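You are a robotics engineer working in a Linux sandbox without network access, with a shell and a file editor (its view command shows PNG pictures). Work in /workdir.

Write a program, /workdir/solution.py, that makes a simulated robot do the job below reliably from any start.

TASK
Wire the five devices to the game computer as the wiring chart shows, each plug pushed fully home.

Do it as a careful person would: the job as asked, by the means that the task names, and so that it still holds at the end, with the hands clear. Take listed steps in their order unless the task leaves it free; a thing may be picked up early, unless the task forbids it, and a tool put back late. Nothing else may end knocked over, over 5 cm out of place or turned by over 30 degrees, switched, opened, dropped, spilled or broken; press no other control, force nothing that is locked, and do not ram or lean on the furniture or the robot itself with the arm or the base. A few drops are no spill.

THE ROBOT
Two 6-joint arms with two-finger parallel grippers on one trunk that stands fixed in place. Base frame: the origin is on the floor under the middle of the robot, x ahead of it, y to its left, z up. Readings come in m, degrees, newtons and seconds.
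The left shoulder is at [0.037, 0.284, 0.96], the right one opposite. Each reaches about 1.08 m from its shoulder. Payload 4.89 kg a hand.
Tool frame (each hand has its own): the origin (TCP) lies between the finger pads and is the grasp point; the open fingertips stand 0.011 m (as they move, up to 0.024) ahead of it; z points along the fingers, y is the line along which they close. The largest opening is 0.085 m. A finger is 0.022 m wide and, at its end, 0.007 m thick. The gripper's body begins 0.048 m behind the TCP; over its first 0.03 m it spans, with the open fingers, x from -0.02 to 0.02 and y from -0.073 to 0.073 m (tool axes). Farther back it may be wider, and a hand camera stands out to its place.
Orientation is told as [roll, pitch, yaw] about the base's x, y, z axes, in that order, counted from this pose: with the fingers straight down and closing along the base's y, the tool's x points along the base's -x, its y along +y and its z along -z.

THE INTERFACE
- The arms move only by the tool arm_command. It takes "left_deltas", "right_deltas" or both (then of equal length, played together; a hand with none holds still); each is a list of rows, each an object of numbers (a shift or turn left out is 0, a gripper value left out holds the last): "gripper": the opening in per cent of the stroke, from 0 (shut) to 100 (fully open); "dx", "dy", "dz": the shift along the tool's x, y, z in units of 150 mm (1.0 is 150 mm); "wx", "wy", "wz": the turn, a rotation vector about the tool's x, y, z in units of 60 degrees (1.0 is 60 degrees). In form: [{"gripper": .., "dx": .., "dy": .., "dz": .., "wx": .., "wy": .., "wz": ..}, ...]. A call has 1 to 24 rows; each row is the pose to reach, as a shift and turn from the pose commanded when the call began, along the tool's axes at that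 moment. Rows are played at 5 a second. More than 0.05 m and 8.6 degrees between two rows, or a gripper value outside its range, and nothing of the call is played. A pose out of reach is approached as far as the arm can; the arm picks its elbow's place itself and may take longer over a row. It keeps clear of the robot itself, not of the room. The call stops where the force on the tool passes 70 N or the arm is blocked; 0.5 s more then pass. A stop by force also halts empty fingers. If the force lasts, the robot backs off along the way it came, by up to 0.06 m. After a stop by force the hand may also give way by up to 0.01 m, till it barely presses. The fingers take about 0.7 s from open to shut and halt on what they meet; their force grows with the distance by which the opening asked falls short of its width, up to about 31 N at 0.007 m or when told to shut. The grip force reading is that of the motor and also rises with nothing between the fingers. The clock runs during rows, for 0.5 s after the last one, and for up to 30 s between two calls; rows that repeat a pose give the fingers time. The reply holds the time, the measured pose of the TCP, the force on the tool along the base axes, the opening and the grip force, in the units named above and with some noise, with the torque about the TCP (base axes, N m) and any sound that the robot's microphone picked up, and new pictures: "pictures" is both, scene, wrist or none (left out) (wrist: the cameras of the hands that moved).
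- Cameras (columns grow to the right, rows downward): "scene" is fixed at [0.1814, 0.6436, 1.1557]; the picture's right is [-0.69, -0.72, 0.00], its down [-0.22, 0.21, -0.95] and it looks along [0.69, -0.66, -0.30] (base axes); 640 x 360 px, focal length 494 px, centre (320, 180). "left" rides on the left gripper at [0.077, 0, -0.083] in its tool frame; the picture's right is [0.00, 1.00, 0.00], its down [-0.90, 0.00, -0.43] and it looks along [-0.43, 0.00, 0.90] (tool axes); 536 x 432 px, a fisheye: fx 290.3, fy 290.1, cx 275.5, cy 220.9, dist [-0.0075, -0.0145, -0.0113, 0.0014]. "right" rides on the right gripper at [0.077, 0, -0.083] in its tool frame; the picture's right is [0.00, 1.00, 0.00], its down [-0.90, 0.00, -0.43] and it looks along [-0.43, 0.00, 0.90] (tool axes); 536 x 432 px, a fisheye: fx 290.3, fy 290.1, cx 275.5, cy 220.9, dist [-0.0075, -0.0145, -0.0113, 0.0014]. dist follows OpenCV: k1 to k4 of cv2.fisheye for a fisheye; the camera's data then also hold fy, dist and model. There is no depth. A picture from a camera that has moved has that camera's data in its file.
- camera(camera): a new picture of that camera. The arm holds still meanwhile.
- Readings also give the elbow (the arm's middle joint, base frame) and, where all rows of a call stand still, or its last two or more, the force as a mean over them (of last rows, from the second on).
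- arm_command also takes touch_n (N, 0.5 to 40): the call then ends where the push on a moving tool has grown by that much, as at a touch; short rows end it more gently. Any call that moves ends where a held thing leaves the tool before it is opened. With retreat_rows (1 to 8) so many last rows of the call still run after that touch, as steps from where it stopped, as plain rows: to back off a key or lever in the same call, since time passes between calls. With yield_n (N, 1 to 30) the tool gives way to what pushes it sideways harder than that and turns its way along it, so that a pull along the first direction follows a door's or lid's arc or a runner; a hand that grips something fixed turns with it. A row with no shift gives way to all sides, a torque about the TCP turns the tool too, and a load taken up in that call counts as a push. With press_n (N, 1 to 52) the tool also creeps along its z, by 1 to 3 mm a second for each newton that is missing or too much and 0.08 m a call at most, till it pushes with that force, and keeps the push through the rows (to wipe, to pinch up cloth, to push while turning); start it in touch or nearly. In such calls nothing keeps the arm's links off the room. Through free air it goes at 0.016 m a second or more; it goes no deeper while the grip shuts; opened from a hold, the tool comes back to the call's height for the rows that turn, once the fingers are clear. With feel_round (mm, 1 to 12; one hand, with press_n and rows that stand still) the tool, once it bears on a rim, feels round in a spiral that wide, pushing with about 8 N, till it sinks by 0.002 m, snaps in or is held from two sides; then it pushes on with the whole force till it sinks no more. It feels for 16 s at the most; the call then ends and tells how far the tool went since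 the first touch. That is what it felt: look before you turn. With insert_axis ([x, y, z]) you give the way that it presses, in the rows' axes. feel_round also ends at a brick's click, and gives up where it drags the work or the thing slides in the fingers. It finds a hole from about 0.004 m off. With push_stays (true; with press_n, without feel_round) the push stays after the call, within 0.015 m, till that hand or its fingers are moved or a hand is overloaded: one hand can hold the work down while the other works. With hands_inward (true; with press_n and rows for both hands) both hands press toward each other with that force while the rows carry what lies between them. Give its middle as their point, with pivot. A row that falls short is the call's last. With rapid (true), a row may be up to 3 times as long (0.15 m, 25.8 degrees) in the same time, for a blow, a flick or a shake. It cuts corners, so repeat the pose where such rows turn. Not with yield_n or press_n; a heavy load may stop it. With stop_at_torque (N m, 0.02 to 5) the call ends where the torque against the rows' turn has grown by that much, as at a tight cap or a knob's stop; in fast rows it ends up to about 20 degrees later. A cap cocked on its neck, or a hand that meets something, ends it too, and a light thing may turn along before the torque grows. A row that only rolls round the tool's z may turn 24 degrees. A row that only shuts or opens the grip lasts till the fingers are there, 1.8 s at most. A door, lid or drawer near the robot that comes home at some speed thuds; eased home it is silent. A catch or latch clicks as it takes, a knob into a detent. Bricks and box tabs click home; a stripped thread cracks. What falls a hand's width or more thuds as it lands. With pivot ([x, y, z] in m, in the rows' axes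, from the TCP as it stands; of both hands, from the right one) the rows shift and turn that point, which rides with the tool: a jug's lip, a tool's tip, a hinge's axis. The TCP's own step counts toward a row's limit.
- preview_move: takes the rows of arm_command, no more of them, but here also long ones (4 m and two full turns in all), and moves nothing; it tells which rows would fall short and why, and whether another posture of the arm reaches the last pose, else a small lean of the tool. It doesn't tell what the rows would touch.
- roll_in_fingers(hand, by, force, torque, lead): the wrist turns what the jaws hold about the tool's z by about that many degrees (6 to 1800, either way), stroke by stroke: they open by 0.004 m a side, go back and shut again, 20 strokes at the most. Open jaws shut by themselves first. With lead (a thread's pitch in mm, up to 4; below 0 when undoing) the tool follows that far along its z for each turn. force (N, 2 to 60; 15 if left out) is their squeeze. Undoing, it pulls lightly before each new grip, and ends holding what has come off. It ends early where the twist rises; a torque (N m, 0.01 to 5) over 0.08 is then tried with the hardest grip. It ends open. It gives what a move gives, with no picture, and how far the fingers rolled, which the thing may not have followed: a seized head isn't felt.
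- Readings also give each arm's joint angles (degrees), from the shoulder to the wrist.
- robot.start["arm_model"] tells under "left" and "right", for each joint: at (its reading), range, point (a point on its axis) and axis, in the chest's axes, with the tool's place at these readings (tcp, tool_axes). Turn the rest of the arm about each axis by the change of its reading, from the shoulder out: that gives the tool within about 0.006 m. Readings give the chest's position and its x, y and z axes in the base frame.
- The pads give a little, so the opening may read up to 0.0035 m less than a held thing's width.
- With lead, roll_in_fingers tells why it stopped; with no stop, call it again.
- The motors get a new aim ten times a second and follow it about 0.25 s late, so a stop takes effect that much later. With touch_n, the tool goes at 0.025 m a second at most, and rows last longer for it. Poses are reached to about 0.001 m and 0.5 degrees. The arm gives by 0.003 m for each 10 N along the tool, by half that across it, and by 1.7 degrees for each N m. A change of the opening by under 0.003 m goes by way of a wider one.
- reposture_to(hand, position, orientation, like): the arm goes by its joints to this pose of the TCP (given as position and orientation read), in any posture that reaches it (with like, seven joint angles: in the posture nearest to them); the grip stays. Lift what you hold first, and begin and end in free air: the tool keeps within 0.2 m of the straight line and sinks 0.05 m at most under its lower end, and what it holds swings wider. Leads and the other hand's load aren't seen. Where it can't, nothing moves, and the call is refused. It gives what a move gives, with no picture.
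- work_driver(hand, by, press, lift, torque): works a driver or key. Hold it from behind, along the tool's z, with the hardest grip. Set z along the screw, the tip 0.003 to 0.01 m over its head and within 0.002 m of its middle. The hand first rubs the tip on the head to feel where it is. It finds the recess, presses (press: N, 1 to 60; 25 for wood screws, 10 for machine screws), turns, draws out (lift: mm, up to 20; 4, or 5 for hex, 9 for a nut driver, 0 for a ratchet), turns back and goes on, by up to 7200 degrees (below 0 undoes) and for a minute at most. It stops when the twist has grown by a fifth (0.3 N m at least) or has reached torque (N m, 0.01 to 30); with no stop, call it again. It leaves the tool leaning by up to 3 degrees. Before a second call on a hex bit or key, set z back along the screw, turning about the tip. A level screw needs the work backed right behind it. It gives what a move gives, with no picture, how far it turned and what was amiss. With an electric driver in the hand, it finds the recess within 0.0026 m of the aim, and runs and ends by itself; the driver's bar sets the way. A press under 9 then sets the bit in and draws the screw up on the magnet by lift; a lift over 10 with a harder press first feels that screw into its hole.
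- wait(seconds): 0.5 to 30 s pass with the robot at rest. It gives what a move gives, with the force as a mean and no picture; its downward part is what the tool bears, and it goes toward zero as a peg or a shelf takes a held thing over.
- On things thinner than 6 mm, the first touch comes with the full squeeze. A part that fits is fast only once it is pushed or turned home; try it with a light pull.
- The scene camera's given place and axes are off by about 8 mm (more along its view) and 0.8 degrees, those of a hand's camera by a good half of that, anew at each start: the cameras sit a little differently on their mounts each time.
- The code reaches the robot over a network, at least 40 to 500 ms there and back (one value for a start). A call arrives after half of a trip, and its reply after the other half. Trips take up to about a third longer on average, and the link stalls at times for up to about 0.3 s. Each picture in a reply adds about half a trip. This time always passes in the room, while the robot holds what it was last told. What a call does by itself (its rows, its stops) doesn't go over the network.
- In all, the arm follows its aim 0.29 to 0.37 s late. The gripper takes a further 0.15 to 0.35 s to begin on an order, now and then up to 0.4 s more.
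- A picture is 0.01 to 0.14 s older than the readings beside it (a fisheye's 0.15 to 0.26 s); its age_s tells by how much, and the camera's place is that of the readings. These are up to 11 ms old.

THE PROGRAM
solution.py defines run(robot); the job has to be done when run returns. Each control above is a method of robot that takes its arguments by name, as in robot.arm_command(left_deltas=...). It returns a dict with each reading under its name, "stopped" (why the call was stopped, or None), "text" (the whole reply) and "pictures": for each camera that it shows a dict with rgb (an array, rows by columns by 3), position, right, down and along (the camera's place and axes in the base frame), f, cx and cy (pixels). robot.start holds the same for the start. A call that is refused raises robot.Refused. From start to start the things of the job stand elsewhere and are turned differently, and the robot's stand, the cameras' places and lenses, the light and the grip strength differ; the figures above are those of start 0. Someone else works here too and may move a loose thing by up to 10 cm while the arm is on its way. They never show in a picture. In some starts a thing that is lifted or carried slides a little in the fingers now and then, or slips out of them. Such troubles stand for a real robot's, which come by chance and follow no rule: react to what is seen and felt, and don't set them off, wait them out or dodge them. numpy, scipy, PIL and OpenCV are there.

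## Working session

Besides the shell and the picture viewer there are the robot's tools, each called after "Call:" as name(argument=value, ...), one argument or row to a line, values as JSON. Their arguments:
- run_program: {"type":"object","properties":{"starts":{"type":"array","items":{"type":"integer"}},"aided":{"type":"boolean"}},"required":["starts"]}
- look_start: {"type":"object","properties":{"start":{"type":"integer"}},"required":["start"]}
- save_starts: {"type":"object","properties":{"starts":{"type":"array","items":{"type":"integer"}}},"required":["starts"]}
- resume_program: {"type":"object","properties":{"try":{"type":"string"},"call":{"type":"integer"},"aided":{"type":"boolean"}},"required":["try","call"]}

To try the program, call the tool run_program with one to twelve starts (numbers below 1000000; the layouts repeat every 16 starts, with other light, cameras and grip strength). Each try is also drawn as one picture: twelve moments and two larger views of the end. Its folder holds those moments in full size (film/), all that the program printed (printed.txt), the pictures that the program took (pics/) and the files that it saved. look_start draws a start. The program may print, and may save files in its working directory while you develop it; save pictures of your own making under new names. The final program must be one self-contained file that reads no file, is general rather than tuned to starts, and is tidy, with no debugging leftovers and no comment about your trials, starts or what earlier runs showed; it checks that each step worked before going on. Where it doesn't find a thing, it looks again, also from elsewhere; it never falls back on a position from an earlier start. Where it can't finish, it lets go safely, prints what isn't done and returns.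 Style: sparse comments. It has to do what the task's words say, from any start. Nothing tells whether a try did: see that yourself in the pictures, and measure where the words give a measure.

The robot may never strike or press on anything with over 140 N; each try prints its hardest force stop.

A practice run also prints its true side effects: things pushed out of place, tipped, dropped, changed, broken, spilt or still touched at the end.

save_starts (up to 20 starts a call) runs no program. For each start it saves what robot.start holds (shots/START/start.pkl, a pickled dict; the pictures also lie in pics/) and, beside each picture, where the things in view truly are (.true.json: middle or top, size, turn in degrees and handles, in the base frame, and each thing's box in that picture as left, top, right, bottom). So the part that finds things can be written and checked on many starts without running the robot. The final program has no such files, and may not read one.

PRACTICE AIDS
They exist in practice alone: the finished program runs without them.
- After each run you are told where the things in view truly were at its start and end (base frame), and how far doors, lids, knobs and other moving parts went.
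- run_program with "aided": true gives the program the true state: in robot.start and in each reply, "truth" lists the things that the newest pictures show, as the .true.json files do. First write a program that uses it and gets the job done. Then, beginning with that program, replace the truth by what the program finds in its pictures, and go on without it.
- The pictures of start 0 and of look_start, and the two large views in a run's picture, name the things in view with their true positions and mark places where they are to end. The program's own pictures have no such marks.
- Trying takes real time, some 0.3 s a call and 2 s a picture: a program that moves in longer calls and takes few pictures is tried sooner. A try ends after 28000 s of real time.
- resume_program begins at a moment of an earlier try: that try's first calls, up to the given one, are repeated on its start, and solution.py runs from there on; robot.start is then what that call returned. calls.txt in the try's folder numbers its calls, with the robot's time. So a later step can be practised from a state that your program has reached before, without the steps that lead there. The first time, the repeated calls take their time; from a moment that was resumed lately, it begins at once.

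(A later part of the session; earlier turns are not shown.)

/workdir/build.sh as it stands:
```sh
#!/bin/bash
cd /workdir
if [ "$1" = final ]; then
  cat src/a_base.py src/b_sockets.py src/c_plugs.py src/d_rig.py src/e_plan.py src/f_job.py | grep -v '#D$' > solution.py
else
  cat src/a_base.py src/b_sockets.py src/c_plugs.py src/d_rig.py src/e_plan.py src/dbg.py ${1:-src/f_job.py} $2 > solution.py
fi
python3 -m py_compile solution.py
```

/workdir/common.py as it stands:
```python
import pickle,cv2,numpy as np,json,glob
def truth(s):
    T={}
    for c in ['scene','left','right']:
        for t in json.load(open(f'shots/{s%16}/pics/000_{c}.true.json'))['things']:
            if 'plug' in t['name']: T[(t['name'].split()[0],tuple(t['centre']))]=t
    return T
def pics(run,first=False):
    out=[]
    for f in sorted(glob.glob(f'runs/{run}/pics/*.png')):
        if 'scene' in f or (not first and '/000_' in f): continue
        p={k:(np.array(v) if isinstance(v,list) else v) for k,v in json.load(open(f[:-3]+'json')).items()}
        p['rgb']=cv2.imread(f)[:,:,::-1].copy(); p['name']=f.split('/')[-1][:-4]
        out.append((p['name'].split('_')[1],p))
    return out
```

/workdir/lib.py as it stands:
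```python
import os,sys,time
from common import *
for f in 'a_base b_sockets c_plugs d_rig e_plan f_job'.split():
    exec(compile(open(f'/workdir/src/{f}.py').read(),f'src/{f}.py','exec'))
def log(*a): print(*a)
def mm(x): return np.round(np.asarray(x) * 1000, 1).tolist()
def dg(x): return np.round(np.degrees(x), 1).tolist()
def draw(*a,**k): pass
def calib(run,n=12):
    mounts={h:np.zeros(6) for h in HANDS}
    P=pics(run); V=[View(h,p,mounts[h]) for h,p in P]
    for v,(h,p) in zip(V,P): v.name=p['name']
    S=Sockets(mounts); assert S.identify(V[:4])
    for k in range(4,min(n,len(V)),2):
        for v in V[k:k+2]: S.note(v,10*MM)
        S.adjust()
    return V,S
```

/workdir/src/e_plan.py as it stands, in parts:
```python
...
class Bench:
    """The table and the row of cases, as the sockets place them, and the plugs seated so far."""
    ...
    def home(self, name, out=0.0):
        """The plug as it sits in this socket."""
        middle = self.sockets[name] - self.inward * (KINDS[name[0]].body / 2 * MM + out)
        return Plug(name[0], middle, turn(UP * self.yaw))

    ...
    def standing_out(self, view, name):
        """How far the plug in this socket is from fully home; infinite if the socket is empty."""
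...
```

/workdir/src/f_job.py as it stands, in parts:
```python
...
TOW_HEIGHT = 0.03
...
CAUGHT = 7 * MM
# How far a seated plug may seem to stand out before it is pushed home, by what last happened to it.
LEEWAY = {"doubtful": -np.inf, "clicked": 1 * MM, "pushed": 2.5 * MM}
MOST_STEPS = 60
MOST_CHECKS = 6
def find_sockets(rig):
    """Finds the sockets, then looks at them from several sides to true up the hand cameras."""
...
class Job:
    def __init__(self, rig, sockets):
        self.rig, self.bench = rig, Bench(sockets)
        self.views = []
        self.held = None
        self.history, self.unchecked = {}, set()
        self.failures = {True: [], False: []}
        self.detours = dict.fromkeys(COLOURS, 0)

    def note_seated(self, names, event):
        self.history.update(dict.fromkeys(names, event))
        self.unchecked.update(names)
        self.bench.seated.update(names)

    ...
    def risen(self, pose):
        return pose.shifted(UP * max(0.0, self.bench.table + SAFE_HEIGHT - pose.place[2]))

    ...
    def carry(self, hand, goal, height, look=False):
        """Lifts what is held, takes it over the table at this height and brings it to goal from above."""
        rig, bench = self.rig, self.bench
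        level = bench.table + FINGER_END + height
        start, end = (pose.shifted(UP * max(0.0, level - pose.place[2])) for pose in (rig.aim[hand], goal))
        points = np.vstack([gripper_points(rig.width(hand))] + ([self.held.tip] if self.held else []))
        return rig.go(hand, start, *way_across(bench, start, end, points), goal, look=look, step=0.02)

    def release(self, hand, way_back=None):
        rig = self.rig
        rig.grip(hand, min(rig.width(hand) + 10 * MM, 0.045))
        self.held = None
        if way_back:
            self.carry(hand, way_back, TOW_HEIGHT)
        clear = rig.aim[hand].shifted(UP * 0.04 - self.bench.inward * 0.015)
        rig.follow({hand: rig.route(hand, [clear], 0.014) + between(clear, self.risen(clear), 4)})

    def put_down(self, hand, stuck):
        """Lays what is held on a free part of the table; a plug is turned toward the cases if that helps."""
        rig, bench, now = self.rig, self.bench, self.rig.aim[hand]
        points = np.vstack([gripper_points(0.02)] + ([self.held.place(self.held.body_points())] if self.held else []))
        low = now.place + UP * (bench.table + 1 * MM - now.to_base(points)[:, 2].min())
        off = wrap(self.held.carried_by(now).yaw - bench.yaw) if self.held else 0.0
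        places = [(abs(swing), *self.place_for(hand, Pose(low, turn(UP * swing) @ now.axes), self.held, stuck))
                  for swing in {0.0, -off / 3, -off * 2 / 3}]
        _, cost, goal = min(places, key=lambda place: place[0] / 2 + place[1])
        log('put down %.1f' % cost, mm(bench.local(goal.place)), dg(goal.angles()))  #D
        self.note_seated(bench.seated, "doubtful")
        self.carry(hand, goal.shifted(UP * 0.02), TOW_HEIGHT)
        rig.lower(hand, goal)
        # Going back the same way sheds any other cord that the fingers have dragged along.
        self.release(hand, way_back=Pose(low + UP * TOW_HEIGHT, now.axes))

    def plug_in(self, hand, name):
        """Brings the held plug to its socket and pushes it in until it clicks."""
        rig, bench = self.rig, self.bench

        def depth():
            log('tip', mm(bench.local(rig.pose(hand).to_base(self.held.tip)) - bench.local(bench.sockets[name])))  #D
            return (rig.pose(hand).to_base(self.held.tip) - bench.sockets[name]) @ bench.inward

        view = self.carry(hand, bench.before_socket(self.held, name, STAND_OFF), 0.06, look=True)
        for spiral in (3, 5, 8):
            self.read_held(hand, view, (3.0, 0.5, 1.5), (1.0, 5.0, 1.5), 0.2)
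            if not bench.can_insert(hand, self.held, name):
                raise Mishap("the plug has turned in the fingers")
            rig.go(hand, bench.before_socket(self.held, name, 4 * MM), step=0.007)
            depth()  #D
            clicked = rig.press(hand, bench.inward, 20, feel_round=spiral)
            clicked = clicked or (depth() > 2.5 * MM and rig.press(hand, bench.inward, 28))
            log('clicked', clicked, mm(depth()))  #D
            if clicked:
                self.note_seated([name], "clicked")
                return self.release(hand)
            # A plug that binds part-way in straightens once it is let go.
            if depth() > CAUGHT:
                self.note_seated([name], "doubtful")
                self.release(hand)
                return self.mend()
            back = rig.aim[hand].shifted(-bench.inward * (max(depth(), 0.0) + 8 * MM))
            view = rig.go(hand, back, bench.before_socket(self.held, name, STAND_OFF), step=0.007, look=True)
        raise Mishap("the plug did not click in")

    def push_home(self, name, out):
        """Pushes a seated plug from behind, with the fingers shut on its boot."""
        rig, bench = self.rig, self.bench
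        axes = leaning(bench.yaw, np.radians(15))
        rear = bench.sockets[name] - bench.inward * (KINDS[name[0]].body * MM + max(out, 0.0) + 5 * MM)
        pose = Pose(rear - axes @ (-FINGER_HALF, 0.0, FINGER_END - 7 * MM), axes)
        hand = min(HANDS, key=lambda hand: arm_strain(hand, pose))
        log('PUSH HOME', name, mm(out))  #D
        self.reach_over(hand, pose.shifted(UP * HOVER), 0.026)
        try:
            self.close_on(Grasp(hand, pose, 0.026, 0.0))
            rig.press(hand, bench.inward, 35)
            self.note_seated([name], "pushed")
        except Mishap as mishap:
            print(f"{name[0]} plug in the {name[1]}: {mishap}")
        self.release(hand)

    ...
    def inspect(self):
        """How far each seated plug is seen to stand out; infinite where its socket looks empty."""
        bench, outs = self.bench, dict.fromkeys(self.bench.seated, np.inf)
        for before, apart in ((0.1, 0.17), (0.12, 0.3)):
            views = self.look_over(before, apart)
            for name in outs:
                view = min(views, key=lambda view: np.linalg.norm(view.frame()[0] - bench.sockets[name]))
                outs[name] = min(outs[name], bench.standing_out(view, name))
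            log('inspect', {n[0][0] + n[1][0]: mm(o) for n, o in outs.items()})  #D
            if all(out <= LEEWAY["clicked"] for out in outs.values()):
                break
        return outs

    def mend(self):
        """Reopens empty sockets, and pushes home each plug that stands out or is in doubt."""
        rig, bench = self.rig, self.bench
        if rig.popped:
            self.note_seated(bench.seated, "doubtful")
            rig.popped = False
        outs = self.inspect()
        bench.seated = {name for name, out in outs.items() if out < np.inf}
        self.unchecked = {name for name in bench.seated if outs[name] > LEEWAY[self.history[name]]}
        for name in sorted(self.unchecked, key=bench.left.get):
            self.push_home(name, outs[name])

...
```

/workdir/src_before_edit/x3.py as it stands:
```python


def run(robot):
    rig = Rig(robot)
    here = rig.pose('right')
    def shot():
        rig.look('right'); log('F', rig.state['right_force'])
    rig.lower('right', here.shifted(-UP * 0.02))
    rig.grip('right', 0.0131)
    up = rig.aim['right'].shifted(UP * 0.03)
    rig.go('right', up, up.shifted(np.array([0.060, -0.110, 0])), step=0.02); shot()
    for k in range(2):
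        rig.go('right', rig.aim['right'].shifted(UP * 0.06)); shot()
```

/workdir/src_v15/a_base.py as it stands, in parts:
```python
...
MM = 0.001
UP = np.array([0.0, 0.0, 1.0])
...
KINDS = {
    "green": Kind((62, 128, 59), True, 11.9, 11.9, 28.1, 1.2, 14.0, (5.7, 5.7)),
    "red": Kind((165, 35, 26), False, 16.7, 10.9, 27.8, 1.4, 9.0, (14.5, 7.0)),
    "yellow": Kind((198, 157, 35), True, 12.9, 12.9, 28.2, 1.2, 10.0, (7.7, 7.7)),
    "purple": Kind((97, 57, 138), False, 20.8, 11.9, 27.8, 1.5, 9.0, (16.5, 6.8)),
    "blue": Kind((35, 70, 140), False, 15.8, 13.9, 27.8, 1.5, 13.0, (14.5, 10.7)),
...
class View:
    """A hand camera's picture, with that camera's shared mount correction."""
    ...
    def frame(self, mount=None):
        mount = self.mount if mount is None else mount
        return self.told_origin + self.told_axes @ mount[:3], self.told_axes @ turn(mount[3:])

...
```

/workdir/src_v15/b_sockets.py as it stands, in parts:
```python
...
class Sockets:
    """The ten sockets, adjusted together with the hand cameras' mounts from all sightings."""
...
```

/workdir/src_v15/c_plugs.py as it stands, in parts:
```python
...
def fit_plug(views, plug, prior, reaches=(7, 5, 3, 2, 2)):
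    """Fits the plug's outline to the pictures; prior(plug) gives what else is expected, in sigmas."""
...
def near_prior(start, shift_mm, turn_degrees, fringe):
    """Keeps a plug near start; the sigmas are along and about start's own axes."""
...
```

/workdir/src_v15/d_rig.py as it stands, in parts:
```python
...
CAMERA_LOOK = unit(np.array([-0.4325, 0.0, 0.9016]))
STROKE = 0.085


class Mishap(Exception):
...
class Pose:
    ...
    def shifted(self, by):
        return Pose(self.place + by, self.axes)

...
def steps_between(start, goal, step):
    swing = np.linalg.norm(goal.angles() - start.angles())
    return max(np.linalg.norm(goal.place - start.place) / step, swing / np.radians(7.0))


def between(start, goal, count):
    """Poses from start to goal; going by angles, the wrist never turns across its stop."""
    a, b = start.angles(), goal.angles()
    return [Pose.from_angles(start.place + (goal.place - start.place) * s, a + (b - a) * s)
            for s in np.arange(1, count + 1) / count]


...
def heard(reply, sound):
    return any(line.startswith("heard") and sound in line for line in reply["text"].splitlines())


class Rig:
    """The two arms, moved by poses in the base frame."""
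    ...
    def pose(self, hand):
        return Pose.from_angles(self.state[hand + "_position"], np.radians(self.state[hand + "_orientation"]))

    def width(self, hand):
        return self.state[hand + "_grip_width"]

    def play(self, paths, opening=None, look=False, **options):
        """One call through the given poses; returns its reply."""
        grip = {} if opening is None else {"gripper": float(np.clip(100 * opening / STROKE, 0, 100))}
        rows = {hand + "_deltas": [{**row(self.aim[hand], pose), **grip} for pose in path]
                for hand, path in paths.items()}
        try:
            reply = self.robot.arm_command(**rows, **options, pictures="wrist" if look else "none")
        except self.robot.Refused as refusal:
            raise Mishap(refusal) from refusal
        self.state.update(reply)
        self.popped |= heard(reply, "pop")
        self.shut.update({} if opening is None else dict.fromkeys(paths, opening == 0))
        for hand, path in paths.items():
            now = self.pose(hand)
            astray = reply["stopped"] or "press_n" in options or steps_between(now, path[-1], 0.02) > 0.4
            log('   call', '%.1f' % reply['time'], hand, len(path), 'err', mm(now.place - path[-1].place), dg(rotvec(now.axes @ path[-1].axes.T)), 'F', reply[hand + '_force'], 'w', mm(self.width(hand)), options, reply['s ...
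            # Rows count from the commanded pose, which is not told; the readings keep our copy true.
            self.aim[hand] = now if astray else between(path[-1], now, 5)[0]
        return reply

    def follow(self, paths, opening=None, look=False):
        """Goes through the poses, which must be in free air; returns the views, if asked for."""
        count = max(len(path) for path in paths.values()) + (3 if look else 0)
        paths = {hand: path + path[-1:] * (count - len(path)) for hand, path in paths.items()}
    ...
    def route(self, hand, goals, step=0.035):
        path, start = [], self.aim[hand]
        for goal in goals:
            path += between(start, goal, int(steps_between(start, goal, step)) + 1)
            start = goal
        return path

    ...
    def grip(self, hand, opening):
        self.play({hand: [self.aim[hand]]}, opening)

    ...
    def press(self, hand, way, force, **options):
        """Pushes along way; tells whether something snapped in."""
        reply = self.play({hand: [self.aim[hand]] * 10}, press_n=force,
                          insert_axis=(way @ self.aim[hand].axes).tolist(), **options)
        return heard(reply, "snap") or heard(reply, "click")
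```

View /workdir/v/b.png

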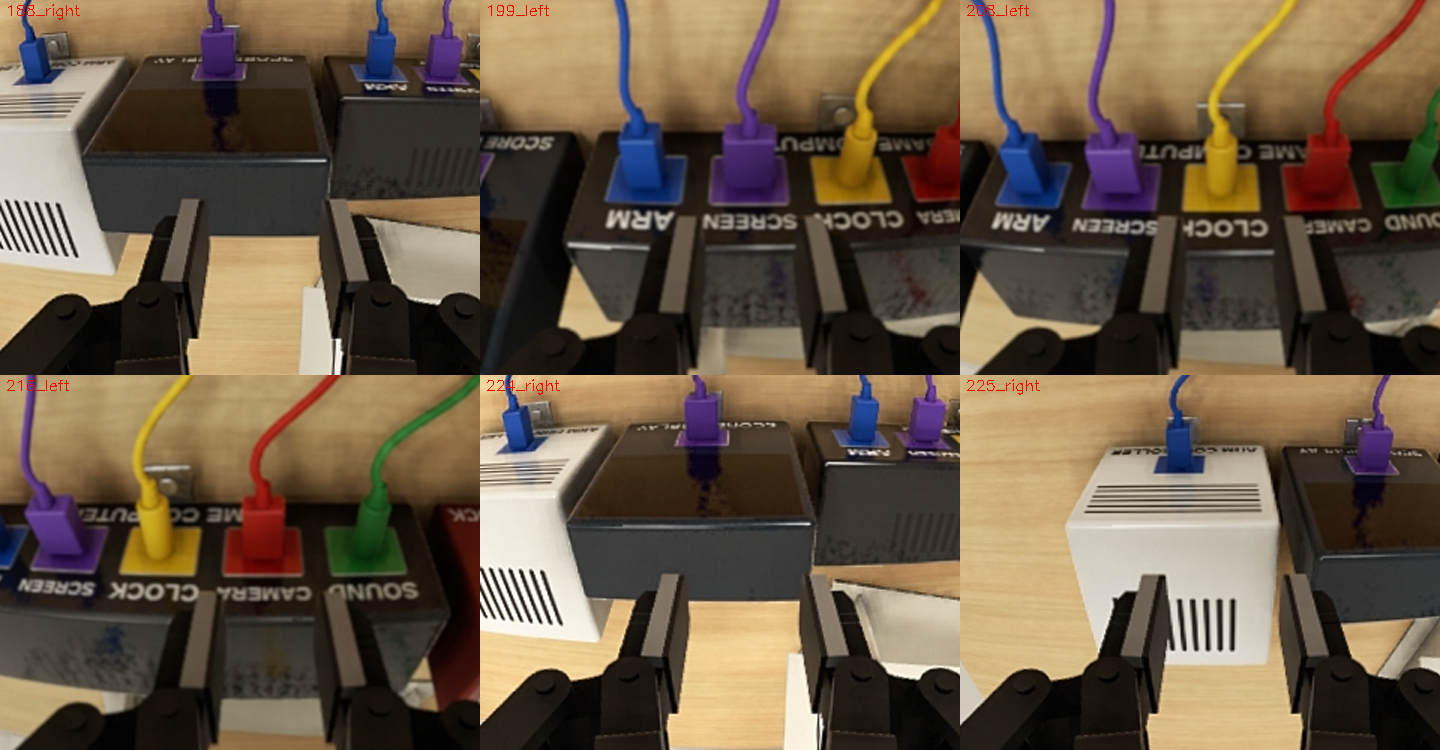

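```bash
cd /workdir && cat > t17.py <<'E'
from lib import *
import json,glob
run=sys.argv[1]
V,S=calib(run); b=Bench(S)
def load(f):
    d=json.load(open(f[:-4]+'.json')); d['rgb']=cv2.imread(f)[:,:,::-1]
    h='left' if 'left' in f else 'right'
    return View(h,d,S.mounts[h])
for f in sorted(glob.glob(f'runs/{run}/pics/*.png'))[-int(sys.argv[2]):]:
    v=load(f); out=[]
    for name in sorted(b.sockets,key=b.left.get):
        d=np.linalg.norm(v.frame()[0]-b.sockets[name])
        if d<0.36:
            p=b.home(name); q=fit_plug([v],p,near_prior(p,(3,.5,.5),(1,2,2),0.02),(4,3,2,2))
            out.append('%s%s %.1f/%.1f(%.2f,%d)'%(name[0][0],name[1][0],1000*b.standing_out(v,name),1000*(p.middle-q.middle)@b.inward,q.score,d*1000))
    print(f.split('/')[-1],'  '.join(out))
E
python3 t17.py 017_start126 10; python3 t17.py 017_start106 2; cat src/x3.py; sed -n 160,200p runs/017_start126/calls.txt | cut -c1-150
```

```text
188_left.png pc -1.0/-0.4(0.73,346)  yc -0.5/-1.5(0.61,320)  rc -1.0/-0.9(0.67,298)  gc -1.5/-0.4(0.67,283)  yd -0.5/-1.0(0.63,273)  rd -0.5/-0.8(0.69,291)  gd -2.0/-0.1(0.64,324)
188_right.png bd 0.0/-0.2(0.70,327)  pd -0.5/1.2(0.65,286)  bc -1.0/-0.3(0.60,295)  pc -0.5/-0.2(0.68,310)  yc 1.5/-0.6(0.68,331)  rc 0.0/0.0(0.70,356)
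190_right.png bd -1.5/-0.9(0.67,316)  pd -1.5/-0.9(0.59,233)  bc -1.0/-0.8(0.42,208)  pc -0.5/-0.5(0.49,213)  yc 1.5/0.1(0.42,227)  rc 1.0/-0.3(0.50,249)  gc 1.0/-0.6(0.57,277)  yd inf/0.0(0.00,347)
199_left.png bd inf/-0.3(0.00,340)  pd -2.0/-0.3(0.22,242)  bc -1.5/-1.2(0.44,197)  pc -1.0/-1.0(0.33,193)  yc 3.0/0.7(0.31,199)  rc 0.5/-0.5(0.26,215)  gc -1.0/-0.8(0.55,239)  yd -2.0/-0.1(0.14,305)
208_left.png pd -1.5/-0.6(0.19,279)  bc -2.0/-1.3(0.54,219)  pc -0.5/-0.6(0.14,204)  yc -0.5/-1.2(0.32,199)  rc 0.0/-1.0(0.21,204)  gc -1.5/-0.5(0.28,219)  yd 1.5/0.6(0.45,273)  rd inf/0.0(0.00,336)
216_left.png pd -2.0/-1.5(0.28,309)  bc -1.5/-1.0(0.56,236)  pc -0.5/-0.2(0.12,213)  yc 1.5/-0.6(0.30,197)  rc 0.0/-1.0(0.19,192)  gc -1.0/-0.1(0.26,198)  yd 2.0/-1.3(0.57,239)  rd -1.0/-0.2(0.09,297)  gd inf/0.0(0.00,356)
224_left.png pc 0.0/1.4(0.24,347)  yc -1.5/-1.4(0.59,320)  rc -0.5/-0.8(0.69,299)  gc -1.5/-1.2(0.70,283)  yd -1.5/-1.1(0.61,273)  rd -1.0/-0.9(0.69,291)  gd -1.5/-0.1(0.69,325)
224_right.png bd -0.5/-0.7(0.68,327)  pd 0.0/0.2(0.65,287)  bc -0.5/-0.2(0.50,296)  pc 1.5/1.6(0.75,312)  yc 1.0/-0.3(0.69,333)  rc 0.5/0.0(0.75,359)
225_left.png gc -1.5/-0.0(0.75,348)  yd -1.5/-1.1(0.60,302)  rd -0.5/-0.6(0.62,281)  gd 0.0/0.0(0.63,283)
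225_right.png bd 0.0/-0.2(0.62,295)  pd -0.5/-0.0(0.69,311)
175_left.png pc -1.5/-0.7(0.76,356)  yc 1.0/-0.9(0.72,330)  rc -0.5/-0.7(0.70,310)  gc 0.0/-0.7(0.73,295)  yd -1.0/-1.0(0.70,286)  rd 0.5/-0.3(0.65,304)  gd -1.0/-0.0(0.75,336)
175_right.png bd -1.5/-1.0(0.71,323)  pd -0.5/0.0(0.66,284)  bc -1.5/-0.7(0.56,294)  pc -0.5/-0.5(0.70,310)  yc 1.0/-0.6(0.68,331)  rc 0.0/-0.4(0.72,357)


def run(robot):
    rig = Rig(robot)
    def shot():
        rig.look('right'); robot.camera(camera='scene'); log('F', rig.state['right_force'], mm(rig.pose('right').place))
    here = rig.pose('right'); shot()
    up = here.shifted(UP * 0.03); d = np.array([-0.02, -0.03, 0])
    rig.go('right', up, up.shifted(d), up.shifted(d - UP * 0.01), step=0.02)
    rig.lower('right', here.shifted(d + UP * 0.001)); shot()
    rig.grip('right', 0.0124); robot.wait(seconds=0.5); shot()
    rig.go('right', up.shifted(d), step=0.02); shot()
    rig.go('right', up, step=0.02); shot()
    rig.go('right', up.shifted(UP * 0.05), step=0.02); shot()
160 435.6 s arm_command
161 437.3 s arm_command
162 438.9 s arm_command
163 440.5 s arm_command
164 443.3 s arm_command
165 445.6 s arm_command
166 448.0 s arm_command
167 449.8 s arm_command
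168 451.8 s arm_command
169 453.5 s arm_command
170 455.2 s arm_command
171 456.8 s arm_command
172 459.6 s arm_command
173 461.8 s arm_command
174 464.2 s arm_command
175 466.1 s arm_command
176 468.1 s arm_command
177 469.8 s arm_command
178 471.4 s arm_command
179 472.8 s arm_command
180 475.6 s arm_command
181 477.9 s arm_command
182 480.3 s arm_command
183 484.7 s arm_command
184 487.7 s arm_command
```

```bash
cd /workdir && cat > t18.py <<'E'
import re,glob,ast,numpy as np
R={}
for f in glob.glob('runs/01[3457]_start*/out.txt'):
    L=[]
    for l in open(f):
        m=re.match(r'   call (\S+) (\w+) (\d+) err (\[.*?\]) (\[.*?\]) F (\[.*?\]) w (\S+) (\{.*\})',l)
        if m: L.append((m[2],int(m[3]),np.array(eval(m[4])),np.array(eval(m[5])),np.array(eval(m[6])),float(m[7]),eval(m[8])))
    for a,b,c in zip(L,L[1:],L[2:]):
        if 'press_n' in a[6] and 'press_n' not in b[6]:
            k=(a[6]['press_n'],'feel' if 'feel_round' in a[6] else '', 'grip' if b[1]==1 else 'move')
            R.setdefault(k,[]).append(np.r_[a[4][0],a[3][1],b[2],b[3][1],b[4][0],c[2],c[3][1]])
np.set_printoptions(precision=1,suppress=True,linewidth=200)
print('pressF pitch | next err xyz pitch F | then err xyz pitch')
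for k,v in R.items():
    v=np.array(v); print(k,len(v)); print('  mean',v.mean(0)); print('  std ',v.std(0))
E
python3 t18.py; grep -A12 "^STEP blue ('blue', 'device')" runs/017_start126/out.txt | tail -3 | cut -c1-200;  grep -B4 -A6 "^clicked" runs/017_start126/out.txt | sed -n 1,22p | cut -c1-330
```

```text
pressF pitch | next err xyz pitch F | then err xyz pitch
(20, 'feel', 'grip') 321
  mean [-1.9  4.1  0.   0.  -0.2  0.  -0.   0.3  0.1 -0.4  0. ]
  std  [0.9 1.4 0.2 0.1 0.4 0.1 0.5 0.8 0.8 0.8 0.1]
(28, '', 'grip') 25
  mean [-25.8   1.2  -0.    0.1  -0.3  -0.1  -0.1   5.    0.6   0.3  -1.2]
  std  [1.9 0.3 0.1 0.1 0.4 0.1 0.5 1.  1.  1.2 0.3]
(35, '', 'grip') 62
  mean [-33.8   1.4  -0.1   0.    0.1   0.   -0.    7.1   0.1   0.9  -1.5]
  std  [2.1 0.2 0.2 0.3 0.3 0.1 0.5 0.8 1.6 1.  0.2]
(28, '', 'move') 7
  mean [-28.6   1.2   8.2   0.2  -1.5  -1.   -0.1   3.5   0.   -0.8  -0.5]
  std  [1.3 0.1 0.7 0.7 0.5 0.3 0.7 3.6 0.4 0.4 0.3]
   call 266.0 right 19 err [1.0, 0.5, 0.4] [0.2, -0.1, -0.2] F [0.3, 0.2, 0.0] w 16.3 {}  
held [-5.9, 0.6, 22.0] moved [0.1, 0.9, 0.0] [-0.1, -0.2, -0.6] fringe -0.23 score 0.97
   call 267.9 right 4 err [-0.3, -0.0, -0.6] [-0.1, 0.1, -0.3] F [0.0, 0.4, 0.1] w 16.3 {}  
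   call 45.4 right 4 err [-0.4, -0.5, -0.4] [-0.0, -0.2, -0.1] F [0.2, 0.0, -1.0] w 16.2 {}  
tip [4.3, -0.6, -0.3]
   call 50.3 right 10 err [19.1, 0.4, 1.6] [-0.2, 2.6, 0.2] F [-1.2, 0.5, -0.1] w 16.2 {'press_n': 20, 'insert_axis': [-0.9713167990374844, 0.0029618038788493573, 0.2377706954722526], 'feel_round': 3} stopped in row 10 (right hand): it sank and bears again, or is held from two sides; the commanded pose is now the measured one ['
tip [-14.2, 0.3, -0.1]
clicked True 14.2
   call 51.7 right 1 err [0.0, 0.0, -0.1] [0.0, 0.0, 0.0] F [-0.7, 0.0, -0.4] w 26.1 {}  
   call 54.1 right 8 err [1.3, -0.7, -1.2] [0.0, 0.0, -0.0] F [0.3, 1.1, -0.6] w 26.1 {}  
   call 57.9 left 13 err [-0.7, -2.8, -2.3] [0.0, 0.0, -0.0] F [0.0, 0.0, 0.7] w 34.7 {}  
   call 57.9 right 13 err [0.6, -0.7, 2.5] [-0.0, 0.1, 0.2] F [0.0, -0.4, -0.5] w 34.9 {}  
loose {'green': [([52.2, 106.4], -85.1, 0.83, ''), ([45.5, 478.2], 95.1, 0.82, '')], 'red': [([93.4, 97.2], -104.9, 0.94, ''), ([-11.7, 452.7], 73.5, 0.93, '')], 'yellow': [([167.7, 332.4], 93.8, 0.95, ''), ([142.4, -38.4], -85.6, 0.95, '')], 'purple': [([175.7, -309.9], -88.0, 0.91, ''), ([181.7, 61.6], 91.6, 0.84, '')], 'blue'
  option 2.8 2.8 ('green', 'computer') [59.5, 119.7] [-0.0, -25.0, -61.1] left fit  
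--
   call 78.0 left 4 err [-0.4, -0.3, -0.7] [-0.2, -0.2, 0.2] F [-0.1, 0.9, 0.4] w 21.1 {}  
tip [4.3, -0.3, -0.6]
   call 83.6 left 10 err [14.7, -0.5, 1.8] [1.5, 3.2, 0.5] F [-1.3, 0.0, 1.7] w 21.1 {'press_n': 20, 'insert_axis': [-0.9719901089440192, 0.013535168052387782, 0.23463168443496113], 'feel_round': 3} stopped in row 10 (left hand): it sank and bears again, or is held from two sides; the commanded pose is now the measured one ['the
tip [-9.5, 0.3, -0.3]
clicked True 9.5
   call 85.0 left 1 err [0.0, 0.0, -0.1] [0.0, 0.0, 0.0] F [-0.6, -0.4, -0.5] w 30.5 {}  
   call 87.4 left 8 err [-1.0, 0.2, -1.1] [-0.0, -0.1, 0.0] F [0.1, 0.2, 0.3] w 30.5 {}  
   call 91.2 left 13 err [1.7, 0.8, -1.7] [0.0, 0.0, -0.2] F [0.1, 0.7, -0.9] w 34.9 {}  
   call 91.2 right 13 err [-0.4, -1.7, -1.2] [-0.1, -0.1, -0.3] F [0.0, 0.5, 0.3] w 35.1 {}  
loose {'green': [([52.6, 106.4], -85.9, 0.89, ''), ([46.2, 479.0], 85.2, 0.81, '')], 'red': [([93.9, 97.5], -106.2, 0.93, ''), ([-11.2, 452.8], 74.7, 0.91, '')], 'yellow': [([168.2, 332.7], 93.8, 0.96, ''), ([142.9, -37.8], -85.9, 0.93, '')], 'purple': [([175.6, -311.4], -80.6, 0.91, '')], 'blue': [([80.5, -395.7], -68.1, 0.85, 
```

```bash
cd /workdir && cat runs/017_start126/printed.txt | head -5; ls runs/017_start126/film; cat > t19.py <<'E'
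import re,glob,numpy as np,collections
R=collections.defaultdict(list)
for f in sorted(glob.glob('runs/01[3457]_start*/out.txt')):
    L=[l for l in open(f) if l.startswith('inspect')]
    if not L: continue
    d=eval(L[-1][8:],{'inf':np.inf})
    for k,v in d.items(): R[k].append(v)
    hi={k:v for k,v in d.items() if v>0.6}
    if hi: print(f,hi)
for k in sorted(R): print(k,sorted(collections.Counter(R[k]).items()))
E
python3 t19.py
```

```text
All ten plugs are home.
00_0s.png
01_31s.png
02_58s.png
03_76s.png
04_103s.png
05_132s.png
06_172s.png
07_216s.png
08_273s.png
09_323s.png
10_404s.png
11_488s.png
runs/013_start55/out.txt {'yc': 2.0}
runs/014_start50/out.txt {'gc': 1.0, 'yc': 1.5}
runs/014_start56/out.txt {'yd': 1.5}
runs/014_start62/out.txt {'pc': 2.0}
runs/015_start62/out.txt {'pc': 1.0, 'yc': 1.0}
runs/015_start63/out.txt {'yc': 1.0}
runs/015_start68/out.txt {'gc': 1.0}
runs/015_start78/out.txt {'pc': 1.0, 'yc': 1.0}
runs/017_start106/out.txt {'yc': 1.0}
runs/017_start111/out.txt {'yc': 1.5}
runs/017_start126/out.txt {'pc': 1.0}
runs/017_start127/out.txt {'pc': 1.0}
bc [(-2.0, 2), (-1.5, 18), (-1.0, 8), (-0.5, 4), (0.0, 2)]
bd [(-2.0, 16), (-1.5, 12), (-1.0, 5), (-0.5, 1)]
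gc [(-1.5, 8), (-1.0, 6), (-0.5, 10), (0.0, 7), (0.5, 1), (1.0, 2)]
gd [(-2.0, 7), (-1.5, 7), (-1.0, 14), (-0.5, 3), (0.0, 2), (0.5, 1)]
pc [(-1.0, 5), (-0.5, 15), (0.0, 5), (0.5, 4), (1.0, 4), (2.0, 1)]
pd [(-1.5, 1), (-1.0, 10), (-0.5, 16), (0.0, 7)]
rc [(-1.5, 3), (-1.0, 3), (-0.5, 18), (0.0, 8), (0.5, 2)]
rd [(-1.0, 1), (-0.5, 12), (0.0, 14), (0.5, 7)]
yc [(-1.5, 1), (-1.0, 7), (-0.5, 3), (0.0, 10), (0.5, 6), (1.0, 4), (1.5, 2), (2.0, 1)]
yd [(-2.0, 4), (-1.5, 7), (-1.0, 14), (-0.5, 4), (0.0, 1), (0.5, 3), (1.5, 1)]
```

```bash
cd /workdir && python3 - <<'E'
p='src/d_rig.py'; s=open(p).read()
s=s.replace('''STROKE = 0.085
''','''STROKE = 0.085
GIVE_PER_NEWTON = 0.29 * MM
''')
s=s.replace('''            now = self.pose(hand)
            astray = reply["stopped"] or "press_n" in options or steps_between(now, path[-1], 0.02) > 0.4
''','''            now = self.pose(hand)
''')
s=s.replace('''            # Rows count from the commanded pose, which is not told; the readings keep our copy true.
            self.aim[hand] = now if astray else between(path[-1], now, 5)[0]
        return reply
''','''            # Rows count from the commanded pose, which is not told; the readings keep our copy true.
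            if reply["stopped"]:
                self.aim[hand] = now
            elif steps_between(self.aim[hand], path[-1], 0.02) > 0.01:
                self.aim[hand] = now if steps_between(now, path[-1], 0.02) > 0.4 else between(path[-1], now, 5)[0]
        return reply
''')
s=s.replace('''    def width(self, hand):
''','''    def eased(self, hand):
        """The aim at which the hand stays where it is and no longer pushes."""
        return Pose(self.pose(hand).place, self.aim[hand].axes)

    def width(self, hand):
''')
s=s.replace('''        return heard(reply, "snap") or heard(reply, "click")''','''        if not reply["stopped"]:
            self.aim[hand] = self.eased(hand).shifted(way * force * GIVE_PER_NEWTON)
        return heard(reply, "snap") or heard(reply, "click")''')
open(p,'w').write(s)

p='src/f_job.py'; s=open(p).read()
s=s.replace('''# How far a seated plug may seem to stand out before it is pushed home, by what last happened to it.
LEEWAY = {"doubtful": -np.inf, "clicked": 1 * MM, "pushed": 2.5 * MM}
''','''# How far a seated plug may seem to stand out before it is pushed home; each push adds as much again.
LEEWAY = 0.7 * MM
IN_DOUBT = -np.inf
''')
s=s.replace("self.history, self.unchecked = {}, set()","self.leeway, self.unchecked = {}, set()")
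s=s.replace('''    def note_seated(self, names, event):
        self.history.update(dict.fromkeys(names, event))''','''    def note_seated(self, names, leeway):
        self.leeway.update(dict.fromkeys(names, leeway))''')
s=s.replace('"doubtful")','IN_DOUBT)').replace('[name], "clicked")','[name], LEEWAY)')
s=s.replace('self.note_seated([name], "pushed")','self.note_seated([name], max(self.leeway[name], LEEWAY) + LEEWAY)')
s=s.replace('out <= LEEWAY["clicked"]','out <= LEEWAY').replace('LEEWAY[self.history[name]]','self.leeway[name]')
s=s.replace('''    def release(self, hand, way_back=None):
        rig = self.rig
        rig.grip(hand, min(rig.width(hand) + 10 * MM, 0.045))
        self.held = None
        if way_back:
            self.carry(hand, way_back, TOW_HEIGHT)
        clear = rig.aim[hand].shifted(UP * 0.04 - self.bench.inward * 0.015)
        rig.follow({hand: rig.route(hand, [clear], 0.014) + between(clear, self.risen(clear), 4)})
''','''    def release(self, hand, way_back=None, wider_than=0.0):
        rig = self.rig
        rig.grip(hand, min(max(rig.width(hand), wider_than) + 10 * MM, 0.045))
        self.held = None
        if way_back:
            self.carry(hand, way_back, TOW_HEIGHT)
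        clear = rig.eased(hand).shifted(UP * 0.04 - self.bench.inward * 0.015)
        rig.follow({hand: rig.route(hand, [rig.eased(hand), clear], 0.014) + between(clear, self.risen(clear), 4)})
''')
s=s.replace("back = rig.aim[hand].shifted(-bench.inward * (max(depth(), 0.0) + 8 * MM))","back = rig.eased(hand).shifted(-bench.inward * (max(depth(), 0.0) + 8 * MM))")
s=s.replace('''            print(f"{name[0]} plug in the {name[1]}: {mishap}")
        self.release(hand)''','''            print(f"{name[0]} plug in the {name[1]}: {mishap}")
        self.release(hand, wider_than=(KINDS[name[0]].width - 3) * MM)''')
open(p,'w').write(s)
E
diff -r src_v15 src | grep -v "^---" | sed -n 1,200p | grep -v e_plan | tail -120; grep -h "press_n': 20" runs/01[3457]*/out.txt | grep -vc "stopped in"; grep -h "press_n" runs/01[3457]*/out.txt | sed 's/.*} //' | cut -c1-110 | sed 's/row [0-9]* (\w* hand)//' | sort | uniq -c | sort -rn | head -20
```

```text
diff -r src_v15/d_rig.py src/d_rig.py
3a4
> GIVE_PER_NEWTON = 0.29 * MM
68a70,73
>     def eased(self, hand):
>         """The aim at which the hand stays where it is and no longer pushes."""
>         return Pose(self.pose(hand).place, self.aim[hand].axes)
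> 
86d90
<             astray = reply["stopped"] or "press_n" in options or steps_between(now, path[-1], 0.02) > 0.4
89c93,96
<             self.aim[hand] = now if astray else between(path[-1], now, 5)[0]
>             if reply["stopped"]:
>                 self.aim[hand] = now
>             elif steps_between(self.aim[hand], path[-1], 0.02) > 0.01:
>                 self.aim[hand] = now if steps_between(now, path[-1], 0.02) > 0.4 else between(path[-1], now, 5)[0]
129a137,138
>         if not reply["stopped"]:
>             self.aim[hand] = self.eased(hand).shifted(way * force * GIVE_PER_NEWTON)
80a81,85
>     def past_the_row(self, points):
>         """How far these points lie to the side of the row of cases."""
>         left, ends = self.local(points)[..., 1], np.array(self.cases)[..., 1]
>         return np.maximum(ends.min() - left, left - ends.max())
> 
83,85c88,89
<         before, left, _ = self.local(points).T
<         ends = np.array(self.cases)[..., 1]
<         return (before > margin) | ((before > -0.13) & ((left < ends.min() - margin) | (left > ends.max() + margin)))
>         before = self.local(points)[..., 0]
>         return (before > margin) | ((before > -0.13) & (self.past_the_row(points) > margin))
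323c327
< def set_down(bench, views, hand, pose, held, stuck):
> def set_down(bench, views, hand, pose, held, stuck, least_tow):
331c335,336
<     cost = 8 * np.linalg.norm(shifts, axis=1) + 60 * np.maximum(bench.local(goals)[:, 0] - 0.16, 0.0)
>     cost = (8 * np.linalg.norm(shifts, axis=1) + 60 * np.maximum(bench.local(goals)[:, 0] - 0.16, 0.0)
>             + 40 * np.maximum(bench.past_the_row(goals) - 0.12, 0.0))
342c347
<         cost += 20 * (np.linalg.norm(ends - stuck.middle, axis=1) < 0.03)
>         cost += 20 * (np.linalg.norm(ends - stuck.middle, axis=1) < least_tow)
diff -r src_v15/f_job.py src/f_job.py
8,9c8,10
< # How far a seated plug may seem to stand out before it is pushed home, by what last happened to it.
< LEEWAY = {"doubtful": -np.inf, "clicked": 1 * MM, "pushed": 2.5 * MM}
> # How far a seated plug may seem to stand out before it is pushed home; each push adds as much again.
> LEEWAY = 0.7 * MM
> IN_DOUBT = -np.inf
62c63
<         self.history, self.unchecked = {}, set()
>         self.leeway, self.unchecked = {}, set()
66,67c67,68
<     def note_seated(self, names, event):
<         self.history.update(dict.fromkeys(names, event))
>     def note_seated(self, names, leeway):
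>         self.leeway.update(dict.fromkeys(names, leeway))
107a109,113
>     def place_for(self, hand, pose, held, stuck):
>         """Where to put down what is held. A short tow may only bend the cord, so each further one is longer."""
>         least_tow = 0.03 + 0.02 * min(self.detours[(held or stuck).colour], 3)
>         return set_down(self.bench, self.views, hand, pose, held, stuck, least_tow)
> 
114c120
<             return grasp.cost + detour + set_down(bench, self.views, grasp.hand, grasp.pose, held, stuck)[0]
>             return grasp.cost + detour + self.place_for(grasp.hand, grasp.pose, held, stuck)[0]
254c260
<     def release(self, hand, way_back=None):
>     def release(self, hand, way_back=None, wider_than=0.0):
256c262
<         rig.grip(hand, min(rig.width(hand) + 10 * MM, 0.045))
>         rig.grip(hand, min(max(rig.width(hand), wider_than) + 10 * MM, 0.045))
260,261c266,267
<         clear = rig.aim[hand].shifted(UP * 0.04 - self.bench.inward * 0.015)
<         rig.follow({hand: rig.route(hand, [clear], 0.014) + between(clear, self.risen(clear), 4)})
>         clear = rig.eased(hand).shifted(UP * 0.04 - self.bench.inward * 0.015)
>         rig.follow({hand: rig.route(hand, [rig.eased(hand), clear], 0.014) + between(clear, self.risen(clear), 4)})
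269c275
<         places = [(abs(swing), *set_down(bench, self.views, hand, Pose(low, turn(UP * swing) @ now.axes), self.held, stuck))
>         places = [(abs(swing), *self.place_for(hand, Pose(low, turn(UP * swing) @ now.axes), self.held, stuck))
273c279
<         self.note_seated(bench.seated, "doubtful")
>         self.note_seated(bench.seated, IN_DOUBT)
298c304
<                 self.note_seated([name], "clicked")
>                 self.note_seated([name], LEEWAY)
302c308
<                 self.note_seated([name], "doubtful")
>                 self.note_seated([name], IN_DOUBT)
305c311
<             back = rig.aim[hand].shifted(-bench.inward * (max(depth(), 0.0) + 8 * MM))
>             back = rig.eased(hand).shifted(-bench.inward * (max(depth(), 0.0) + 8 * MM))
321c327
<             self.note_seated([name], "pushed")
>             self.note_seated([name], max(self.leeway[name], LEEWAY) + LEEWAY)
324c330
<         self.release(hand)
>         self.release(hand, wider_than=(KINDS[name[0]].width - 3) * MM)
347d352
<             self.detours[step.plug.colour] += 1
348a354
>             self.detours[step.plug.colour] += 1
364c370
<             if all(out <= LEEWAY["clicked"] for out in outs.values()):
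>             if all(out <= LEEWAY for out in outs.values()):
372c378
<             self.note_seated(bench.seated, "doubtful")
>             self.note_seated(bench.seated, IN_DOUBT)
376c382
<         self.unchecked = {name for name in bench.seated if outs[name] > LEEWAY[self.history[name]]}
>         self.unchecked = {name for name in bench.seated if outs[name] > self.leeway[name]}
7
    201 stopped in : it sank and bears again, or is held from two sides; the commanded pose is now t
    145 stopped in : it sank and bears again, or is held from two sides; the commanded pose is now 
     73  
     21  ['heard: snap']
      1  ['the right tool went since the first touch: [0.0036, 0.0006, -0.0006]']
      1  ['the right tool went since the first touch: [0.0003, -0.0027, -0.0009]']
      1  ['the right tool went since the first touch: [0.0, -0.0005, -0.0033]']
      1  ['the left tool went since the first touch: [0.0052, 0.0023, 0.0017]']
      1  ['the left tool went since the first touch: [0.0038, -0.0006, -0.0004]']
      1  ['the left tool went since the first touch: [0.0021, 0.0012, 0.0027]']
      1  ['the left tool went since the first touch: [-0.0001, -0.0024, 0.0026]']
```

```bash
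cd /workdir && grep -h -A4 "press_n': 20" runs/01[3457]*/out.txt | grep -A4 "went since" | grep -A4 -v "stopped in" | grep -A4 "3}  \[" | sed "s/'insert_axis': \[[^]]*\]//" | cut -c1-200 | head -50
```

```text
   call 395.2 left 10 err [6.6, 1.5, 3.1] [1.0, 0.2, 0.2] F [-9.2, 2.6, 0.6] w 11.9 {'press_n': 20, , 'feel_round': 3}  ['the left tool went since the first touch: [0.0021, 0.0012, 0.0027]']
tip [-2.7, 2.1, 2.9]
   call 397.9 left 10 err [0.7, -1.8, 0.5] [0.7, 1.2, -0.2] F [-27.9, 1.2, 2.9] w 12.3 {'press_n': 28, }  
tip [-3.0, 0.4, 2.4]
clicked False 3.0
--
   call 385.4 right 10 err [10.6, 0.7, -0.7] [-1.3, 0.7, -0.3] F [-7.1, -2.5, 0.4] w 20.6 {'press_n': 20, , 'feel_round': 3}  ['the right tool went since the first touch: [0.0036, 0.0006, -0.0006]']
tip [-6.2, -0.1, -1.2]
   call 388.1 right 10 err [16.4, 1.2, 1.4] [0.8, 0.5, 0.8] F [-24.9, -2.0, 4.8] w 20.6 {'press_n': 28, }  
tip [-22.3, 2.0, -0.1]
clicked False 22.3
--
   call 375.2 left 10 err [18.6, -0.2, -0.6] [-0.4, 1.7, 0.4] F [-11.0, 5.6, -1.2] w 12.1 {'press_n': 20, , 'feel_round': 3}  ['the left tool went since the first touch: [0.0038, -0.0006, -0.0004]']
tip [-14.0, -0.0, -1.6]
   call 378.2 left 10 err [4.3, 0.4, 0.0] [-0.9, 0.7, -0.2] F [-26.3, 6.9, -1.7] w 12.1 {'press_n': 28, }  ['heard: snap']
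tip [-18.1, -0.1, -2.1]
clicked True 18.1
--
   call 391.6 right 10 err [7.7, -2.7, -0.5] [2.3, 0.5, 0.0] F [-7.8, -0.8, 2.2] w 21.0 {'press_n': 20, , 'feel_round': 3}  ['the right tool went since the first touch: [0.0003, -0.0027, -0.0009]']
tip [-3.5, -1.7, -0.7]
   call 394.4 right 10 err [1.1, 0.5, 0.5] [-1.0, 1.4, 0.3] F [-29.6, 0.6, 7.2] w 21.0 {'press_n': 28, }  
tip [-4.0, -1.4, -0.9]
clicked False 4.0
--
   call 332.4 left 10 err [26.3, -2.5, 2.7] [-0.4, 0.2, -0.1] F [-10.5, 3.5, 4.3] w 12.4 {'press_n': 20, , 'feel_round': 3}  ['the left tool went since the first touch: [-0.0001, -0.0024, 0.0026]']
tip [-22.0, -2.7, 2.6]
   call 335.2 left 10 err [0.5, -0.2, 0.3] [0.6, 1.0, -0.1] F [-29.7, 5.3, 8.0] w 12.4 {'press_n': 28, }  
tip [-22.2, -2.8, 2.2]
clicked False 22.2
--
   call 688.7 right 10 err [13.9, -0.4, -3.7] [0.3, 0.0, -0.1] F [-7.8, -2.2, 0.7] w 16.2 {'press_n': 20, , 'feel_round': 3}  ['the right tool went since the first touch: [0.0, -0.0005, -0.0033]']
tip [-9.9, -0.3, -3.8]
   call 691.6 right 10 err [0.4, 1.0, -0.8] [-0.4, 0.5, 0.0] F [-27.5, -2.7, 2.3] w 16.2 {'press_n': 28, }  
tip [-10.1, 0.6, -5.0]
clicked False 10.1
--
   call 340.4 left 10 err [12.7, 2.6, 0.9] [-2.6, 2.5, -1.0] F [-8.5, -1.5, -5.0] w 16.9 {'press_n': 20, , 'feel_round': 3}  ['the left tool went since the first touch: [0.0052, 0.0023, 0.0017]']
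tip [-7.5, 0.9, -0.9]
   call 343.0 left 10 err [3.1, -0.5, 0.4] [0.1, 0.9, 0.2] F [-26.9, 0.2, -2.7] w 16.9 {'press_n': 28, }  ['heard: snap']
tip [-10.2, 0.5, -1.0]
clicked True 10.2
```

```bash
cd /workdir && python3 - <<'E'
p='src/d_rig.py'; s=open(p).read()
s=s.replace("self.eased(hand).shifted(way * force * GIVE_PER_NEWTON)","self.eased(hand).shifted(-way * (way @ reply[hand + \"_force\"]) * GIVE_PER_NEWTON)")
open(p,'w').write(s)
E
cat > src/x5.py <<'E'


def run(robot):
    rig = Rig(robot)
    job = Job(rig, find_sockets(rig))
    for _ in range(2):
        job.note_seated(job.bench.sockets, IN_DOUBT)
        job.mend()
    job.inspect()
E
./build.sh src/f_job.py src/x5.py; tail -1 runs/017_start126/calls.txt
```

```text
184 487.7 s arm_command
```

Call:
resume_program(
  try="017_start126",
  call=184,
)

```text
start 126: the program crashed; ended at 509 s after 6 calls; force stops 0; side effects: none; picture: runs/018_start126/film.png
truly, at the start (base frame, m): green lead middle [0.79, 0.373, 0.743]; green plug middle [0.787, 0.185, 0.746], turned 179.0 degrees; green plug middle [0.793, 0.561, 0.746], turned -1.0 degrees; red lead middle [0.792, 0.357, 0.744]; red plug middle [0.745, 0.178, 0.745], turned 163.0 degrees; red plug middle [0.851, 0.534, 0.745], turned -17.0 degrees; yellow lead middle [0.684, 0.227, 0.743]; yellow plug middle [0.697, 0.042, 0.746], turned -176.0 degrees; yellow plug middle [0.672, 0.412, 0.746], turned 4.0 degrees; purple lead middle [0.661, -0.043, 0.743]; purple plug middle [0.657, 0.142, 0.746], turned 1.0 degrees; purple plug middle [0.664, -0.229, 0.746], turned -179.0 degrees; blue lead middle [0.761, -0.18, 0.743]; blue plug middle [0.748, 0.007, 0.747], turned 4.0 degrees; blue plug middle [0.774, -0.367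, 0.747], turned -176.0 degrees
truly, at the end (base frame, m): green lead middle [0.751, 0.302, 0.759]; green plug middle [0.828, 0.172, 0.776], turned -90.0 degrees; green plug middle [0.828, 0.425, 0.776], turned -90.0 degrees; red lead middle [0.743, 0.236, 0.761]; red plug middle [0.825, 0.126, 0.775], turned -90.0 degrees; red plug middle [0.825, 0.352, 0.777], turned -90.0 degrees; yellow lead middle [0.736, 0.178, 0.757]; yellow plug middle [0.826, 0.08, 0.776], turned -91.0 degrees; yellow plug middle [0.826, 0.267, 0.776], turned -91.0 degrees; purple lead middle [0.73, -0.048, 0.761]; purple plug middle [0.823, 0.034, 0.777], turned -90.0 degrees; purple plug middle [0.825, -0.117, 0.777], turned -90.0 degrees; blue lead middle [0.746, -0.128, 0.759]; blue plug middle [0.827, -0.012, 0.776], turned -91.0 degrees; blue plug middle [0.827, -0.25, 0.777], turned -90.0 degrees; wiring chart middle [1.102, 0.13, 0.926], turned -103.0 degrees
Traceback (most recent call last):
  File "solution.py", line 1518, in run
    job = Job(rig, find_sockets(rig))
                   ~~~~~~~~~~~~^^^^^
  File "solution.py", line 1120, in find_sockets
    raise Mishap("the ten sockets were not all found")
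<run_path>.Mishap: the ten sockets were not all found
```

```bash
cd /workdir && cat > mk5.py <<'E'
from lib import *
V,S=calib(sys.argv[1])
open('src/x5.py','w').write(f'''

def run(robot):
    rig = Rig(robot)
    for h, m in {({h:m.tolist() for h,m in S.mounts.items()})!r}.items(): rig.mounts[h][:] = m
    S = Sockets(rig.mounts); S.yaw = {float(S.yaw)!r}
    S.places = {{k: np.array(v) for k, v in {({k:v.tolist() for k,v in S.places.items()})!r}.items()}}
    job = Job(rig, S)
    for _ in range(2):
        job.note_seated(job.bench.sockets, IN_DOUBT)
        job.mend()
    job.inspect()
''')
E
python3 mk5.py 017_start126 && ./build.sh src/f_job.py src/x5.py
```

```text
(no output)
```

Call:
resume_program(
  try="017_start126",
  call=184,
)

```text
start 126: the program ran to its end; ended at 848 s after 165 calls; force stops 0; side effects: none; picture: runs/019_start126/film.png
truly, at the start (base frame, m): green lead middle [0.79, 0.373, 0.743]; green plug middle [0.787, 0.185, 0.746], turned 179.0 degrees; green plug middle [0.793, 0.561, 0.746], turned -1.0 degrees; red lead middle [0.792, 0.357, 0.744]; red plug middle [0.745, 0.178, 0.745], turned 163.0 degrees; red plug middle [0.851, 0.534, 0.745], turned -17.0 degrees; yellow lead middle [0.684, 0.227, 0.743]; yellow plug middle [0.697, 0.042, 0.746], turned -176.0 degrees; yellow plug middle [0.672, 0.412, 0.746], turned 4.0 degrees; purple lead middle [0.661, -0.043, 0.743]; purple plug middle [0.657, 0.142, 0.746], turned 1.0 degrees; purple plug middle [0.664, -0.229, 0.746], turned -179.0 degrees; blue lead middle [0.761, -0.18, 0.743]; blue plug middle [0.748, 0.007, 0.747], turned 4.0 degrees; blue plug middle [0.774, -0.367, 0.747], turned -176.0 degrees
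truly, at the end (base frame, m): green lead middle [0.751, 0.303, 0.758]; green plug middle [0.828, 0.172, 0.776], turned -91.0 degrees; green plug middle [0.828, 0.425, 0.776], turned -91.0 degrees; red lead middle [0.743, 0.237, 0.759]; red plug middle [0.825, 0.126, 0.775], turned -90.0 degrees; red plug middle [0.825, 0.352, 0.775], turned -90.0 degrees; yellow lead middle [0.735, 0.176, 0.756]; yellow plug middle [0.825, 0.08, 0.775], turned -90.0 degrees; yellow plug middle [0.826, 0.267, 0.775], turned -91.0 degrees; purple lead middle [0.731, -0.048, 0.758]; purple plug middle [0.825, 0.034, 0.776], turned -90.0 degrees; purple plug middle [0.825, -0.117, 0.776], turned -90.0 degrees; blue lead middle [0.746, -0.128, 0.757]; blue plug middle [0.827, -0.012, 0.776], turned -91.0 degrees; blue plug middle [0.827, -0.25, 0.775], turned -91.0 degrees; wiring chart middle [1.102, 0.13, 0.926], turned -103.0 degrees
```

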